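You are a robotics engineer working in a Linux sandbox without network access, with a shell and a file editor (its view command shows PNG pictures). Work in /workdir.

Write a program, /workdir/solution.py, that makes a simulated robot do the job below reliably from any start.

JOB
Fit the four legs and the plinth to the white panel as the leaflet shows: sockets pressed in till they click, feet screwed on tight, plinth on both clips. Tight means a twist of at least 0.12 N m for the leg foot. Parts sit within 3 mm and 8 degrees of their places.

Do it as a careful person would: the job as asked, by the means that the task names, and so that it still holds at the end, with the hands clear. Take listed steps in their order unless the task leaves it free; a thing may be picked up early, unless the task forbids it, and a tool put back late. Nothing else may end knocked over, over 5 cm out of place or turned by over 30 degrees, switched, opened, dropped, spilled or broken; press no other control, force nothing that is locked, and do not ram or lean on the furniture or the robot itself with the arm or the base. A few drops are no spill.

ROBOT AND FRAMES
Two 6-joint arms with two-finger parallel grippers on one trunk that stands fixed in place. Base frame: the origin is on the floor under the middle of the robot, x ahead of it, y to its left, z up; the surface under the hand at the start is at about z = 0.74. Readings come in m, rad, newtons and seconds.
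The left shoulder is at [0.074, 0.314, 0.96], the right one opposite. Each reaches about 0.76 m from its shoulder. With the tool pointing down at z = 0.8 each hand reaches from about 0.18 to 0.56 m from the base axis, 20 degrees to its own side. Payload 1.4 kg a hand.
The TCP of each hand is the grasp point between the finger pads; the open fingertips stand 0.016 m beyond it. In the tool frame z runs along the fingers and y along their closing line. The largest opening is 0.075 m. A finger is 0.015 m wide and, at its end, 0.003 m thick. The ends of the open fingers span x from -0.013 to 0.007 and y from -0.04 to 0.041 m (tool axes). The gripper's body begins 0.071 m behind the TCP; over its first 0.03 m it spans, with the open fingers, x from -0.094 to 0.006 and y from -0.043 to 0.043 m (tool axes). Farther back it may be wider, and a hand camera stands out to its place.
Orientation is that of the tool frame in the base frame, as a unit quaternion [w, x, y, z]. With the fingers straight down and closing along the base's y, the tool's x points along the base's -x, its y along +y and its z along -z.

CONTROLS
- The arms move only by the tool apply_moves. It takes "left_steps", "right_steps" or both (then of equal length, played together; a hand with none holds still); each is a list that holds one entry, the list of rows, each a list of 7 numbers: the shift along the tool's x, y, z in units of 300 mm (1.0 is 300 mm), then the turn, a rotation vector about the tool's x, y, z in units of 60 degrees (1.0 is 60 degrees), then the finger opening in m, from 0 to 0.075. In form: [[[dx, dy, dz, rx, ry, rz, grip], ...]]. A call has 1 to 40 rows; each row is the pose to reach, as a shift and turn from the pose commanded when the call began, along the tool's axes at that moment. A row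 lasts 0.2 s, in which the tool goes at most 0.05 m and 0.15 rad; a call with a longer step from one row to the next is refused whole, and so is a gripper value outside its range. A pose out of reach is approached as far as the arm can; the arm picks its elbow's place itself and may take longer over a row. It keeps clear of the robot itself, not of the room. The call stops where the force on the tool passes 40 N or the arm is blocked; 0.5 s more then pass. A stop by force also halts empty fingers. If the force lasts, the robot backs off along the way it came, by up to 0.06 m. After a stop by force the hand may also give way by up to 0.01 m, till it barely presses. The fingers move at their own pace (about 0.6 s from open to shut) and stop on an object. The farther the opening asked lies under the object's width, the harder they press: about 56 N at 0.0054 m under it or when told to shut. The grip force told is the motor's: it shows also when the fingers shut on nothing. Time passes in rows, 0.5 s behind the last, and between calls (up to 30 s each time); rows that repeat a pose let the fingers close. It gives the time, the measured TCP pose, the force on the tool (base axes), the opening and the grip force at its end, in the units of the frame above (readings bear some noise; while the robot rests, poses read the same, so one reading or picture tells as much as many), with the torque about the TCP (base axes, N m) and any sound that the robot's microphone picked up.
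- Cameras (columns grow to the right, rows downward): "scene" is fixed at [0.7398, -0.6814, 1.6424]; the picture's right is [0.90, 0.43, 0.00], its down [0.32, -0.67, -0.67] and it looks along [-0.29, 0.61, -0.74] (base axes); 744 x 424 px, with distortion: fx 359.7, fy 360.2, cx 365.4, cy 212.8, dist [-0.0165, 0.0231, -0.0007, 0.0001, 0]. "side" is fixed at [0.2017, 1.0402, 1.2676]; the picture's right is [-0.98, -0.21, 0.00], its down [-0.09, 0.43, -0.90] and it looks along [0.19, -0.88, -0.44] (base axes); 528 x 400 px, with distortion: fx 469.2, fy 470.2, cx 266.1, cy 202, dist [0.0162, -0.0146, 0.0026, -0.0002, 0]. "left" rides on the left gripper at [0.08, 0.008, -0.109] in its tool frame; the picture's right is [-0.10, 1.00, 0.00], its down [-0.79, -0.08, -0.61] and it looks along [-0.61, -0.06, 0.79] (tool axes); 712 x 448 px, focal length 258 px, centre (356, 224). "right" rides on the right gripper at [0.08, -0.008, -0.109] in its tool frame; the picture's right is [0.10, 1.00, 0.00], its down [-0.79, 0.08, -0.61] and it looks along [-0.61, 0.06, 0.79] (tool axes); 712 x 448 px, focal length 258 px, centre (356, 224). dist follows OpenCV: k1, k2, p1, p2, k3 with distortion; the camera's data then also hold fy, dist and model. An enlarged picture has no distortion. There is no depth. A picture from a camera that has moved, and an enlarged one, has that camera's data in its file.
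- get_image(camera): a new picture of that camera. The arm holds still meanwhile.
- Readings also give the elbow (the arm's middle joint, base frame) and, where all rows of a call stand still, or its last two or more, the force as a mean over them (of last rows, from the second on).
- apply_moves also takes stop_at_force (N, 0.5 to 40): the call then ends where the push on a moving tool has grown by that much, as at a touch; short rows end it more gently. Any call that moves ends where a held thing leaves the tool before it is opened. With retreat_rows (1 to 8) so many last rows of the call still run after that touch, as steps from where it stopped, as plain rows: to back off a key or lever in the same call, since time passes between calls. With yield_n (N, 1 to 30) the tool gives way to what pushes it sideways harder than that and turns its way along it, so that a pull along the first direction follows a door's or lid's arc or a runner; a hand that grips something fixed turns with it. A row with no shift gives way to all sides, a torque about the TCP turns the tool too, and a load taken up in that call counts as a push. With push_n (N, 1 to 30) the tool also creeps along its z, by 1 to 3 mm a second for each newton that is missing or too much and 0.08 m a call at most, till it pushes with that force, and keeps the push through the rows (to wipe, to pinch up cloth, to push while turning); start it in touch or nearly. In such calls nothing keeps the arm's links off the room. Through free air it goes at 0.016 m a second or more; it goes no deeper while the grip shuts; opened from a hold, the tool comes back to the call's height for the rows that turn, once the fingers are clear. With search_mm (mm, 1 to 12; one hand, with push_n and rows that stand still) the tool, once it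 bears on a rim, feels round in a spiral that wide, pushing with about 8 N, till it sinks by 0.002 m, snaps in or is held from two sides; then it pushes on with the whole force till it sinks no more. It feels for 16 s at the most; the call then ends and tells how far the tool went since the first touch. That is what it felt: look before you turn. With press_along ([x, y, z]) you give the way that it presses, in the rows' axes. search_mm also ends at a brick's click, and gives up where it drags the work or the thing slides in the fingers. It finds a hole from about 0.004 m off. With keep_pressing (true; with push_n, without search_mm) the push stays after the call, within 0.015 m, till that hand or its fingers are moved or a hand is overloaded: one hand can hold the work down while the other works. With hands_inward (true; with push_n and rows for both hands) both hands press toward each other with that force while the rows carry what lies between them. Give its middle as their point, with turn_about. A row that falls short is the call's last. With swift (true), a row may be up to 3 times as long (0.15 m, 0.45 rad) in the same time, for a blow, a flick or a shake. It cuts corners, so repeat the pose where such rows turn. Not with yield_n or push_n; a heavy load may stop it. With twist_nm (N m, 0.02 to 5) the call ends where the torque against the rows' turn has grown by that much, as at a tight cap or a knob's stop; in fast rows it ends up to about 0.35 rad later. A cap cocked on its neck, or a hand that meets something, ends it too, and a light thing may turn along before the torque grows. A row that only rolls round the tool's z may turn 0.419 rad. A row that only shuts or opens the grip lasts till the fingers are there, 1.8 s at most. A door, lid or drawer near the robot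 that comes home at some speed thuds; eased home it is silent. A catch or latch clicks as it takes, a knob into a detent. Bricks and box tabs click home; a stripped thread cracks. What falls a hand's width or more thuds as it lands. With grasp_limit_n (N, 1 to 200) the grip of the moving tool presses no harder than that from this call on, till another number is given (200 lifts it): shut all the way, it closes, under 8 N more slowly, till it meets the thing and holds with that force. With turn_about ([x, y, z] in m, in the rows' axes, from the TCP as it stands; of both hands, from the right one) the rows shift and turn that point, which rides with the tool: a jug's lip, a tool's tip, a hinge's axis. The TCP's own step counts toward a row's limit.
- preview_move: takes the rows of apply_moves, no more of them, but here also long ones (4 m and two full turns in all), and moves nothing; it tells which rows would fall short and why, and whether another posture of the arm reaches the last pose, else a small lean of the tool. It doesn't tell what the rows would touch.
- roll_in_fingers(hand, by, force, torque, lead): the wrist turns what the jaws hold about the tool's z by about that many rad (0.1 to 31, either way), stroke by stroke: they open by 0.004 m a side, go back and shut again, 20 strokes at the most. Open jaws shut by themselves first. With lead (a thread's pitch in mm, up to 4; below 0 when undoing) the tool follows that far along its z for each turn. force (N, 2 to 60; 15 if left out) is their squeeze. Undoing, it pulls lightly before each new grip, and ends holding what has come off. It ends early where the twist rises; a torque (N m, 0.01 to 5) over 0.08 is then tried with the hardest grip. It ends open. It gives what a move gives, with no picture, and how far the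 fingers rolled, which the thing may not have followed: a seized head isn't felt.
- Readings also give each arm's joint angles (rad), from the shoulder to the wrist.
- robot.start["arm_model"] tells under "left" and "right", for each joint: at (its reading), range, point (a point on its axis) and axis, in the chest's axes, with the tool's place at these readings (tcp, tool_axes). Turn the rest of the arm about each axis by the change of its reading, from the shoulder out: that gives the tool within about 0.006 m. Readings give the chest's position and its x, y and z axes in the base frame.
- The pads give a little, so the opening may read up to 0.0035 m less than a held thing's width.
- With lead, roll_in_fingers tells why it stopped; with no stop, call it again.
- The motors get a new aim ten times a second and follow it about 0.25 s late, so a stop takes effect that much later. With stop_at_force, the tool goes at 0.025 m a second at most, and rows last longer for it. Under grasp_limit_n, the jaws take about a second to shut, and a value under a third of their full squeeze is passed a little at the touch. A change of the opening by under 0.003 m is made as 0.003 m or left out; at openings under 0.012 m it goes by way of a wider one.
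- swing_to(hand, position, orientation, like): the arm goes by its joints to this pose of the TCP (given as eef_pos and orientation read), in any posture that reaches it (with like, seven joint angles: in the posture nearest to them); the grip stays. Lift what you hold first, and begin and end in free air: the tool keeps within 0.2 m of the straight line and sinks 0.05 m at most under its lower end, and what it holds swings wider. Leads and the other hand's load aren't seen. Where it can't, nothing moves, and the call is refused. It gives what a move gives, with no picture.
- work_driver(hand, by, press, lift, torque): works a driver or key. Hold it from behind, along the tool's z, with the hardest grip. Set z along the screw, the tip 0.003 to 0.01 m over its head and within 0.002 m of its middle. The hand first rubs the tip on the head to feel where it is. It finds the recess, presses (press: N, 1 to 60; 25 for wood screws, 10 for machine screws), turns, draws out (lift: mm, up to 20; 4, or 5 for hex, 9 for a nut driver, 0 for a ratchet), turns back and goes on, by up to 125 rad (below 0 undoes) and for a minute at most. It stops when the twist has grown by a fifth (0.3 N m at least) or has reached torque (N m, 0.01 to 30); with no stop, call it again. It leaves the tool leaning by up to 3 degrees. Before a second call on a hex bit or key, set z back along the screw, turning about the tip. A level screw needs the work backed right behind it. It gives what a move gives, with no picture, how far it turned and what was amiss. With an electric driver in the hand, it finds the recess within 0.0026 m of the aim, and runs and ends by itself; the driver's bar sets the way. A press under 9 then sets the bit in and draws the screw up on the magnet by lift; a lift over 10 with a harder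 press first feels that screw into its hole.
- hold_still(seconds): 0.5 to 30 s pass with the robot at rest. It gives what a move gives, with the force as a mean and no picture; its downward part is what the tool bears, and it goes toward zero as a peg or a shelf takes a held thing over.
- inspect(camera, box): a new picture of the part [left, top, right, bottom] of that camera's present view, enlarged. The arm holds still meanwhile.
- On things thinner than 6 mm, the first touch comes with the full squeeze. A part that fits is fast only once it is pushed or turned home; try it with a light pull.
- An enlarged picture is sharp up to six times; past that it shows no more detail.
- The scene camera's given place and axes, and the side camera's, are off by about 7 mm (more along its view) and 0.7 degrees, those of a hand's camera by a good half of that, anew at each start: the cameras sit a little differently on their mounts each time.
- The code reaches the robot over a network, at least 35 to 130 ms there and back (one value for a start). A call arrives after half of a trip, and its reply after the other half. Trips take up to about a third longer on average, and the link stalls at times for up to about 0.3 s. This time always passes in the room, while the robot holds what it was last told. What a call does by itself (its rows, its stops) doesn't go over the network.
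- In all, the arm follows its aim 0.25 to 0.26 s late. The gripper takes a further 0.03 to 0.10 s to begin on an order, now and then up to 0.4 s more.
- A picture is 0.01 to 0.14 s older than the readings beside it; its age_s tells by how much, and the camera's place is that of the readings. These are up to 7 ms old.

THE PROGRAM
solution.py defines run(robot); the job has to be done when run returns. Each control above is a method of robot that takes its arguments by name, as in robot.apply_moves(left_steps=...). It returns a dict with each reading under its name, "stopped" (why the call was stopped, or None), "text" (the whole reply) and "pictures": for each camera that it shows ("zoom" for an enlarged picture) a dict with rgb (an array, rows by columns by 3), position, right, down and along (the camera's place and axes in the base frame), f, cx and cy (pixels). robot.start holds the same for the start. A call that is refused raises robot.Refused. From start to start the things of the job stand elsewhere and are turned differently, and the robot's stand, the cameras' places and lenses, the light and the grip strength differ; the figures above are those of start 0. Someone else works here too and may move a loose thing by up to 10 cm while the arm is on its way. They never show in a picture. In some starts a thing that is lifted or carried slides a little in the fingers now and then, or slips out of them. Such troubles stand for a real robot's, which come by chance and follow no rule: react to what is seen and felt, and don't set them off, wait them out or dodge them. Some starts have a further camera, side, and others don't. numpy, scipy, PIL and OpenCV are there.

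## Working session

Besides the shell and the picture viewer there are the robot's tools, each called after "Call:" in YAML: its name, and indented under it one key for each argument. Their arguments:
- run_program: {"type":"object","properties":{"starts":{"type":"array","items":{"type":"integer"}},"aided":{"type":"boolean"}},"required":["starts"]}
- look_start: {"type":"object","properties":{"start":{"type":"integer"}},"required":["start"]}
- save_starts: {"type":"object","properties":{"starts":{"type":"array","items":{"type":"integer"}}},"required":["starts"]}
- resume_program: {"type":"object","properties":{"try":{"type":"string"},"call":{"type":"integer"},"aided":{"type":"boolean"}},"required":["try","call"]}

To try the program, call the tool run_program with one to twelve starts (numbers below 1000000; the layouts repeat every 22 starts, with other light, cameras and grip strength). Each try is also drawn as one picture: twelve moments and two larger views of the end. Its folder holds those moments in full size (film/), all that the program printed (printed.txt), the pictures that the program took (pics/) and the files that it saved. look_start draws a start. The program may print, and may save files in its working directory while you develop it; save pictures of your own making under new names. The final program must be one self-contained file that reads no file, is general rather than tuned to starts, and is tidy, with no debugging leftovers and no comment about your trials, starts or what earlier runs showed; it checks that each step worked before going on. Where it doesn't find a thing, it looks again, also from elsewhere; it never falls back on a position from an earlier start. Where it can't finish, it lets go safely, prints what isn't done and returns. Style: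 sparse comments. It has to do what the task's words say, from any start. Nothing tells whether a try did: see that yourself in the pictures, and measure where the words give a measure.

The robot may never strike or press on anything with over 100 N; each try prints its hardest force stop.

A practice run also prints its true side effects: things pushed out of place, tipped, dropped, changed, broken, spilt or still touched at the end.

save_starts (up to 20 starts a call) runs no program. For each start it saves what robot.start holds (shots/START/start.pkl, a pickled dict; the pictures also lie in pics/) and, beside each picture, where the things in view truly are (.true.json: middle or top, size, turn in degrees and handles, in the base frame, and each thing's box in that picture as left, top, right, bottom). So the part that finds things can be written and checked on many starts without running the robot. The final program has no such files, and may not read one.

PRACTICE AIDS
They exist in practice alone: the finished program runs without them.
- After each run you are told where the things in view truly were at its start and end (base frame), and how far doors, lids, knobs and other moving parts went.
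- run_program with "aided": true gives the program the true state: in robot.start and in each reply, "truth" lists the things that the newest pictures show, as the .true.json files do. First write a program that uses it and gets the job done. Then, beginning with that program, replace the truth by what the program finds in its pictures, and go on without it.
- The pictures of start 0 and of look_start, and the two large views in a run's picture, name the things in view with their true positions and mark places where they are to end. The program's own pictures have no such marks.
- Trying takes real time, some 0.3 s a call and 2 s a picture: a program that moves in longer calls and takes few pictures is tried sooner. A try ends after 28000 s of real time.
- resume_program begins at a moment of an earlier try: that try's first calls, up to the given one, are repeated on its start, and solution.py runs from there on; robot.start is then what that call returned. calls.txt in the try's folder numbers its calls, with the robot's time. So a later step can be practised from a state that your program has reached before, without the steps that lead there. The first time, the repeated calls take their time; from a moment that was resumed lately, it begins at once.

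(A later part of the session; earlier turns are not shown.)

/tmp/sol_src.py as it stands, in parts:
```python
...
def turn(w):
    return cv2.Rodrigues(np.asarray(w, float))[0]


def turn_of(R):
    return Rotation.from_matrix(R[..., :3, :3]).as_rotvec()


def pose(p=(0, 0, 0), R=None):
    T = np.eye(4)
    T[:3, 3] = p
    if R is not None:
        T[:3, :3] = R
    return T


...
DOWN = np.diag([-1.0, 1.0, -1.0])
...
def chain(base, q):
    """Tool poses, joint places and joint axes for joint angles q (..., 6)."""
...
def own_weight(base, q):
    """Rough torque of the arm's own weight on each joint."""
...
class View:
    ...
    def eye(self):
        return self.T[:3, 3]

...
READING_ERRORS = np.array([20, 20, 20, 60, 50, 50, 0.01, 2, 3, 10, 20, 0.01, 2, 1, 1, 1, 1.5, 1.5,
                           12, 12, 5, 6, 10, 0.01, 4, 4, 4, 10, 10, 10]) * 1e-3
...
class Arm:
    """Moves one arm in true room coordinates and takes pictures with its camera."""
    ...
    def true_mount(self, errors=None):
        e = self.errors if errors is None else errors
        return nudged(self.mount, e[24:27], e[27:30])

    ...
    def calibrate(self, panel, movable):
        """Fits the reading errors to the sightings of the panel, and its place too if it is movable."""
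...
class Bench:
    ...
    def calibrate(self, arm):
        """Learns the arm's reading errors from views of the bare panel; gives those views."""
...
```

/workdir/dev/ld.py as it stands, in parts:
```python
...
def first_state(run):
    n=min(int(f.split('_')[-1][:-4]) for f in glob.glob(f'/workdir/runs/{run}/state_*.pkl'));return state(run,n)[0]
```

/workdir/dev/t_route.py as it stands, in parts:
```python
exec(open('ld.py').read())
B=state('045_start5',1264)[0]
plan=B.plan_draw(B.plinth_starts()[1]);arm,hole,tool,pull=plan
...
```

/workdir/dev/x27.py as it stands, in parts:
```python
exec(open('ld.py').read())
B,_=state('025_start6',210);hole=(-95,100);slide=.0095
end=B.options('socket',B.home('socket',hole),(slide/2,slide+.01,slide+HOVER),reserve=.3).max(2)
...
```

```bash
cd /workdir/dev; cat > /tmp/x11.py <<'EOF'
exec(open('ld.py').read())
old=Arm.truly
def jac(q):
    T,pl,ax=chain(np.zeros(3),q)
    return T,np.swapaxes(np.concatenate([np.cross(ax,T[...,None,:3,3]-pl),ax],-1),-1,-2)
def make(mode):
    def truly(self,q,way=0.0,errors=None):
        e=self.errors if errors is None else errors
        d=e[:6]+e[6:12]*own_weight(self.base,q)+e[12:18]*way
        T,J=jac(q);s=np.broadcast_to(np.r_[e[18:21],0,0,0],q.shape).copy();R=turn(e[21:24])
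        if mode=='six': s[...,3:]=e[21:24];R=np.eye(3)
        if mode=='sixlever': s[...,3:]=e[21:24];s[...,:3]+=np.cross(e[21:24],T[...,:3,3]);R=np.eye(3)
        if mode=='notilt': R=np.eye(3)
        if mode=='tool': s[...,:3]=(T[...,:3,:3]@DOWN@e[18:21])
        if mode.startswith('cancel'):
            a=float(mode[6:]);s[...,:3]-=a*(J[...,:3,:]@d[...,None])[...,0]
        if mode=='three':
            dq=np.zeros(q.shape);dq[...,:3]=np.linalg.solve(J[...,:3,:3],s[...,:3,None])[...,0]
        elif mode=='pinv': dq=(np.linalg.pinv(J[...,:3,:])@s[...,:3,None])[...,0]
        else: dq=np.linalg.solve(J,s[...,None])[...,0]
        return pose(self.base,R)@chain(np.zeros(3),q+d+dq)[0]
    return truly
def chi(a,P):
    q,way,seen_,root=(np.array(v) for v in zip(*a.sightings))
    found=a.truly(q,way)@a.true_mount()@seen_
    miss=np.c_[found[:,:3,3]-P[:3,3],turn_of(found[:,:3,:3]@P[:3,:3].T)]
    return ((root@miss[...,None])**2).sum(),((a.errors/READING_ERRORS)**2).sum()
runs=['045_start2','045_start5','045_start8','045_start11','052_start7','052_start3','025_start6']
for name,f in [('old',old)]+[(m,make(m)) for m in ('shift','six','sixlever','notilt','tool','three','pinv','cancel0.5','cancel1')]:
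    Arm.truly=f;out=[];E=[]
    for run in runs:
        B=first_state(run)
        for a in B.arms: a.calibrate(B.panel,a is B.arms[0]);out.append(chi(a,B.panel.T));E.append(np.r_[a.errors*1e3,B.panel.T[:2,3]*1e3])
    out=np.array(out);print('%-9s'%name,out.sum(0).round(0),out.sum(1).round(0),flush=True)
    if name in('shift',):
        np.set_printoptions(linewidth=250);print(np.round(E).astype(int))
EOF
time python3 /tmp/x11.py
```

```text
old       [153. 118.] [14. 14. 17. 59. 19. 14. 14. 25. 10. 20.  8. 17. 14. 26.]
shift     [141. 128.] [14. 15. 16. 26. 18. 17. 13. 27. 10. 45.  8. 17. 14. 28.]
[[   0   -1    5   19   -9   41    0    0    0   -3   -5    0   -2    0    0    0    0   -1   -3    4   -2    1   -7    0   -2    0    4    3    0   -2  401    2]
 [ -16    6   -1   84   16   -2    0    0    0   -4   17    0   -2   -1    0    0    0    0    6    5   -2    0   -9    0    3    0   -1   -1    2    0  401    2]
 [  -1    7    8  -42    0  -22    0    1    1   -1    8    0   -1    0    0    0    0    0   -1   -2    3    7  -18    0    0    2   -2    3    5    0  465   -1]
 [   5    0    4 -119  -45   -8    0    0    0    0    1    0   -2    0    0    0    0    0  -24    5    4   -1   -7    0    0    2   -1    4   -2   -2  465   -1]
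 [   0   -4    5   42   -3  -42    0    1    1   -5    9    0   -2   -1    0    0    0   -1   -6    7   -1    1   -6    0    2   -1   -2  -13    5    3  443  -41]
 [  -4   -1    8  -51   36   29    0    0    1   -2    1    0   -2    0    0    0    0   -1  -23    7    2   -5  -10    0    0    2   -2   -3    6   -2  443  -41]
 [   0    6   10   14  -33   49    0    0    1   -1    2    0   -2    0    0    0    0    0    2    6    1    2  -12    0    5   -2   -4    3   -4    0  452   49]
 [ -14   10   12   57    6   53    0    0    1   -1    9    0   -1    0    0    0    0    0    5    7    0   -4  -20    0   -3    0    0    0   -3   -2  452   49]
 [   0    0    6  -72    6   20    0    0    1   -1    0    0   -2    0    0    0    1    0    5    0    1    3   -8    0    3    0    0    4    1   -1  431   50]
 [  -1   19   14   48  -26   34    0    0   -1   -2   13    0   -2   -1    0    0    0    0   30    7   -3    0  -23    0    0    2   -7    1    3   -3  431   50]
 [   0    5    6   -9    8   -4    0    0    1    2    5    0   -2    0    0    0    0    0   -1    1    2    2  -12    0   -1   -3    0    9    0    2  460  102]
 [ -14    4   16  -14   41  -29    0    0    1   -7    6    0   -2    0    0    0    0    0   -1    0    2   -4  -15    0   -2    4   -1   -5    1   -2  460  102]
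 [  -1    6   14   35  -12   47    0    0    1   -3    7    0   -2   -1    0    0    0    0    2    6    1    4  -18    0    1   -1   -4    4   -2   -1  399  -49]
 [  -5    6   12   74  -28   53    0    0    2    3    1    0   -2   -1    0    0   -1   -1    8   10   -2   -2  -18    0    4   -3    1    3   -4    0  399  -49]]
six       [358. 150.] [17. 23. 56. 57. 21. 32. 21. 68. 11. 61. 10. 48. 36. 46.]
sixlever  [139. 127.] [14. 15. 16. 26. 18. 17. 13. 28.  9. 41.  8. 17. 14. 30.]
notilt    [571. 163.] [ 19.  29.  71.  65.  23.  44.  24.  87.  20.  80.  19.  54.  37. 163.]
tool      [676. 198.] [ 14.  42.  17. 169.  18. 102.  11.  27.  10. 364.   8.  17.  13.  61.]
three     [751. 196.] [ 12.  59.  15. 164.  14.  99.  13.  29.   9. 444.   8.  18.  13.  50.]
pinv      [733. 208.] [ 12.  55.  14. 156.  17. 100.  12.  27.   7. 446.   7.  17.  13.  58.]
cancel0.5 [226. 201.] [17. 28. 19. 67. 26. 17. 23. 45. 14. 32. 10. 29. 22. 78.]
cancel1   [2604.  426.] [ 39. 355.  65. 709. 150.  77. 102. 334. 106. 320.  18.  68. 142. 545.]
real	0m31.185s
user	0m30.376s
sys	0m0.116s
```

```bash
cd /workdir; ls; wc -l dev/p*.py dev/h.py; ls runs 2>/dev/null | tail -5; nproc
```

```text
dev
pics
runs
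shots
solution.py
start0
   172 dev/p1_math.py
   169 dev/p2_shapes.py
   176 dev/p3_vision.py
   289 dev/p4_arm.py
   122 dev/p5_room.py
   303 dev/p6_find.py
    74 dev/p7_grasp.py
   439 dev/p8_job.py
   616 dev/p9_steps.py
    65 dev/h.py
  2425 total
051_start3
052_start11
052_start3
052_start5
052_start7
2
```

```bash
cd /workdir; cat dev/p4_arm.py
```

```text
# ---------------------------------------------------------------- one arm

FRICTION = np.array([3, 13, 15, 11, 9, 9]) * 1e-3
# Spread of what the readings miss: joint zeros, flex, play, base shift and tilt, camera shift and turn.
READING_ERRORS = np.array([20, 20, 20, 60, 50, 50, 0.01, 2, 3, 10, 20, 0.01, 2, 1, 1, 1, 1.5, 1.5,
                           12, 12, 5, 6, 10, 0.01, 4, 4, 4, 10, 10, 10]) * 1e-3
WIDEST, FULL_GRIP = 0.075, 200


def camera_pose(picture):
    axes = np.array([picture["right"], picture["down"], picture["along"]]).T
    return pose(picture["position"], Rotation.from_matrix(axes).as_matrix())


class Arm:
    """Moves one arm in true room coordinates and takes pictures with its camera."""

    def __init__(self, robot, side):
        self.robot, self.side, self.sign = robot, side, 1 if side == "left" else -1
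        self.base = np.array([0.06, 0.3 * self.sign, 0.96])
        self.errors, self.sightings = np.zeros(len(READING_ERRORS)), []
        self.q, self.way, self.aim = None, np.zeros(6), None
        self.lag = {1: FRICTION.copy(), -1: -FRICTION}
        self.held, self.hold, self.grip, self.limit = None, pose(), WIDEST, FULL_GRIP
        self.span, self.way_out, self.load, self.borne = 0.0, (), 0.0, np.zeros(6)
        self.note(robot.start)
        self.lens = robot.get_image(camera=side)["pictures"][side]
        camera, tool = camera_pose(self.lens), chain(self.base, self.q)[0]
        self.mount = pose([0.08, 0.008 * self.sign, -0.1095], (inv(tool) @ camera)[:3, :3])
        self.skew = (tool @ self.mount)[:3, 3] - camera[:3, 3]

    def note(self, reply):
        self.reply, self.width = reply, reply[self.side + "_gripper_width"]
        self.force, self.twist = np.array(reply[self.side + "_contact_force"]), reply[self.side + "_torque"][2]
        R = Rotation.from_quat(np.roll(reply[self.side + "_orientation"], -1)).as_matrix()
        self.arrive(pose(reply[self.side + "_eef_pos"], R))

    def arrive(self, T):
        q = joints_for(self.base, T)
        if np.isfinite(q).all():
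            if self.q is not None:
                self.way = np.where(abs(q - self.q) > 0.006, np.sign(q - self.q), self.way)
            self.q = q

    # The true hand differs from the readings; a few pictures of the panel tell how.

    def truly(self, q, way=0.0, errors=None):
        e = self.errors if errors is None else errors
        q = q + e[:6] + e[6:12] * own_weight(self.base, q) + e[12:18] * way
        return pose(self.base + e[18:21], turn(e[21:24])) @ chain(np.zeros(3), q)[0]

    def joints(self, T):
        e = self.errors
        q = joints_for(np.zeros(3), inv(pose(self.base + e[18:21], turn(e[21:24]))) @ T) - e[:6]
        return q - e[6:12] * own_weight(self.base, q)

    def true_mount(self, errors=None):
        e = self.errors if errors is None else errors
        return nudged(self.mount, e[24:27], e[27:30])

    @property
    def play(self):
        return self.errors[12:18]

    @property
    def links(self):
        """The joint angles with the play of the gears added."""
        return self.q + self.play * self.way

    @property
    def T(self):
        return self.truly(self.q, self.way)

    def calibrate(self, panel, movable):
        """Fits the reading errors to the sightings of the panel, and its place too if it is movable."""
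        q, way, seen, root = (np.array(v) for v in zip(*self.sightings))

        def placed(x):
            return nudged(panel.T, x[-3:] * [1, 1, 0], Z * x[-1]) if movable else panel.T

        def misses(x):
            errors = x[:-3] * READING_ERRORS
            found, P = self.truly(q, way, errors) @ self.true_mount(errors) @ seen, placed(x)
            miss = np.c_[found[:, :3, 3] - P[:3, 3], turn_of(found[:, :3, :3] @ P[:3, :3].T)]
            miss = (root @ miss[..., None]).ravel()
            return np.r_[miss / (1 + miss ** 2 / 9) ** 0.25, x]

        x = least_squares(misses, np.r_[self.errors / READING_ERRORS, 0, 0, 0], method="lm").x
        self.errors, panel.T = x[:-3] * READING_ERRORS, placed(x)

    # Pictures.

    def own_bodies(self, T):
        return [Body("hand", T, fingers(self.width, 1.5)), Body("hand", T, HOUSING)]

    def look(self, points=None):
        """A picture from the hand, enlarged round the points if some are given."""
        if points is None:
            picture = self.robot.get_image(camera=self.side)["pictures"][self.side]
        else:
            whole = View(self.lens, self.T @ self.true_mount())
            pixels = whole.project(points)[0]
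            low, high = np.clip([pixels.min(0), pixels.max(0)], 0, whole.size)
            half = whole.size * np.clip(((high - low) / whole.size).max(), 1 / 6, 1) / 2
            middle = np.clip((low + high) / 2, half, whole.size - half)
            frame = [int(round(v)) for v in (*(middle - half), *(middle + half))]
            picture = self.robot.inspect(camera=self.side, box=frame)["pictures"]["zoom"]
        self.arrive(nudged(camera_pose(picture), self.skew) @ inv(self.mount))
        view = View(picture, self.T @ self.true_mount(), self.own_bodies(self.T))
        view.q, view.way, view.width = self.q, self.way, self.width
        return view

    # Motion.

    def call(self, name, **arguments):
        try:
            self.note(getattr(self.robot, name)(**arguments))
        except self.robot.Refused as refusal:
            raise Trouble(f"{name} was refused: {refusal}") from None
        stopped = self.reply["stopped"] or ("fell short" if " short" in self.reply["text"] else "")
        if stopped:
            self.aim = None
        if "left the tool" in stopped:
            self.held, self.load = None, 0.0
            raise Slipped("a part slipped out of the fingers")
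        return stopped

    def take_aim(self):
        """Makes the command known again after a stop."""
        T = chain(self.base, self.q)[0]
        try:
            self.call("swing_to", hand=self.side, position=T[:3, 3].tolist(),
                      orientation=np.roll(Rotation.from_matrix(T[:3, :3]).as_quat(), 1).tolist())
        except Slipped:
            raise
        except Trouble:
            pass
        self.aim, self.borne = joints_for(self.base, T), np.zeros(6)

    def command(self, aims, grip=None, **options):
        """Sends one row for each set of joint angles; tells why the arm stopped early, if it did."""
        if self.aim is None:
            self.take_aim()
        self.grip = self.grip if grip is None else grip
        aims = np.array(aims)
        while len(aims):
            steps = inv(chain(self.base, self.aim)[0]) @ chain(self.base, aims[:40])[0]
            turns = turn_of(steps)
            n = max(1, int(np.cumprod(norm(turns) < 1.5).sum()))
            rows = np.c_[steps[:n, :3, 3] / 0.3, turns[:n] / (60 * DEG), np.full(n, self.grip)]
            stopped = self.call("apply_moves", **{self.side + "_steps": [rows.tolist()]}, **options)
            if stopped:
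                return stopped
            self.aim, aims = aims[n - 1], aims[n:]
        return ""

    def paced(self, path, speed):
        """Rows along a path of joint angles that start and end gently."""
        path = np.array(path)
        dense = np.vstack([np.linspace(a, b, 12, endpoint=False) for a, b in zip(path, path[1:])] + [path[-1:]])
        T = chain(self.base, dense)[0]
        shifts = norm(np.diff(T[:, :3, 3], axis=0))
        turns = norm(turn_of(T[1:, :3, :3] @ T[:-1, :3, :3].transpose(0, 2, 1)))
        length = np.r_[0, np.cumsum(np.maximum(shifts / 0.042, turns / 0.125) / speed + 1e-9)]
        n = int(np.ceil(length[-1] + 0.8)) if length[-1] > 0.5 else 1
        strides = np.r_[0.6, np.ones(n - 2), 0.6] if n > 1 else np.ones(1)
        at = np.cumsum(strides) / strides.sum() * length[-1]
        return np.array([np.interp(at, length, joint) for joint in dense.T]).T

    def follow(self, path, speed=1.0, grip=None, push=None):
        """Leads the joints along a path, with the command far enough ahead to beat their friction.

        With push, the tip pushes with that force on the way, and eases off at the end.
        """
        if self.aim is None:
            self.take_aim()
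        start, stuck, way = self.q, self.links, self.way
        aims, lead = [self.aim], self.aim - self.q - self.borne
        for q in self.paced([stuck, *path], speed * 0.9):
            moves = abs(q - stuck) > 0.002
            way, stuck = np.where(moves, np.sign(q - stuck), way), np.where(moves, q, stuck)
            lead = np.where(moves, np.where(way > 0, self.lag[1], self.lag[-1]), lead)
            aim = stuck - self.play * way + lead
            aims.append(aim + self.strain(q, 0 * Z if push is None else push))
        self.borne = self.strain(stuck, 0 * Z)
        if push is not None:
            aims.append(aim + self.borne)
        stopped = self.command([row for a, b in zip(aims, aims[1:]) for row in self.split(a, b)], grip)
        if stopped:
            raise Trouble(f"the {self.side} arm was stopped: {stopped}")
        if not self.load and not (self.held and self.held.fitted):
            for sign, lag in self.lag.items():
                lag += ((way == sign) & (sign * (self.q - start) > 0.05)) * 0.25 * np.clip(
                    self.aim - self.q - lag, -0.008, 0.008)

    def split(self, a, b):
        step = gap(*chain(self.base, [a, b])[0])
        return np.linspace(a, b, int(max(norm(step[:3]) / 0.047, norm(step[3:]) / 0.135)) + 2)[1:]

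    def line(self, T, start=None):
        """Joint angles along the straight way to T."""
        start = self.T if start is None else start
        n = int(norm(gap(start, T) * np.repeat([1, 0.2], 3)) / 0.02) + 1
        return self.joints(np.array([between(start, T, (i + 1) / n) for i in range(n)]))

    def glide(self, T, speed=0.5, push=None):
        path = self.line(T)
        if slack(path).min() < -0.06:
            raise Trouble("a pose is out of reach")
        self.follow(path, speed, push=push)

    def correct(self, T):
        """Takes out what friction has left of the way to T."""
        step = self.joints(T) - self.links
        way = np.sign(step)
        fresh = self.links + step - self.play * way + self.borne + np.where(way > 0, self.lag[1], self.lag[-1])
        aim = np.where(abs(step) < 0.002, self.aim, np.where(way == self.way, self.aim + step, fresh))
        self.command(np.linspace(self.aim, aim, 3)[1:])

    def work_fingers(self, grip, limit=FULL_GRIP):
        if self.aim is None:
            self.take_aim()
        options, self.limit = {} if limit == self.limit else {"grasp_limit_n": limit}, limit
        self.command([self.aim] * 2, grip, **options)

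    # Fine work with the end of the held part.

    @property
    def tip(self):
        return (self.T @ self.hold)[:3, 3]

    def rates(self, q=None):
        """How the tip shifts with each joint."""
        T, places, axes = chain(self.base, self.q if q is None else q)
        return np.cross(axes, (T @ self.hold)[:3, 3] - places).T

    def strain(self, q, force):
        """How far the command must lead each joint to carry the load and push with the force."""
        return self.rates(q).T @ (force + self.load * Z) / STIFFNESS

    def weigh(self):
        """Corrects the load by how far the joints hang behind their command."""
        rate = self.rates()[2] / STIFFNESS
        behind = self.aim - self.q - self.borne - np.where(self.way > 0, self.lag[1], self.lag[-1])
        self.load = np.clip(self.load + rate @ behind / (rate @ rate), 2, 10)
        log("weigh %.2f" % self.load, (behind * 1e3).round(1), self.way, (rate * 1e3).round(1))

    def trim(self, target):
        """Turns the wrist, whose steps are the finest, till the shoulder alone would lower the tip onto the target."""
        last = np.zeros(6)
        for _ in range(7):
            J = self.rates()
            onto_level = (np.eye(3) - np.outer(J[:, 1], Z) / J[2, 1])[:2]
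            miss = onto_level @ (target - self.tip)
            log("trim", miss * 1e3, (self.tip - target)[2] * 1e3)
            if norm(miss) < 0.5 * MM:
                break
            step, aim = np.zeros(6), self.aim.copy()
            step[3:5] = np.linalg.solve(onto_level @ J[:, 3:5], miss)
            for k in np.flatnonzero(abs(step) > 0.0012):
                fresh = self.q[k] + self.borne[k] + step[k] + 0.5 * self.lag[np.sign(step[k])][k]
                aim[k] = aim[k] + step[k] if step[k] * last[k] > 0 else fresh
            self.command(np.linspace(self.aim, aim, 3)[1:])
            last = step

    def lower(self, level):
        """Brings the tip to the level by the shoulder alone."""
        self.follow([self.links + np.eye(6)[1] * (level - self.tip[2]) / self.rates()[2, 1]], 0.2)

    def bear(self, T, force, rows=3):
        """Commands the held part to T, and so much farther that its tip pushes with the force; tells of a stop."""
        if self.aim is None:
            self.take_aim()
        self.borne = self.strain(self.q, 0 * Z)
        aim = self.joints(T @ inv(self.hold)) - self.play * self.way + self.strain(self.q, force)
        step = aim - self.borne - self.q
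        aim += (abs(step) > 0.002) * np.where(step > 0, self.lag[1], self.lag[-1]) * [1, 1, 1, 0.5, 0.5, 0.5]
        rows = np.linspace(self.aim, aim, rows + 1)
        if slack(aim) < -0.15:
            raise Trouble("the arm can't press there")
        return self.command([row for a, b in zip(rows, rows[1:]) for row in self.split(a, b)])

    def ease(self):
        self.bear(self.T @ self.hold, 0 * Z)

    def heard(self, sound):
        return any(line.startswith("heard") and sound in line for line in self.reply["text"].splitlines())
```

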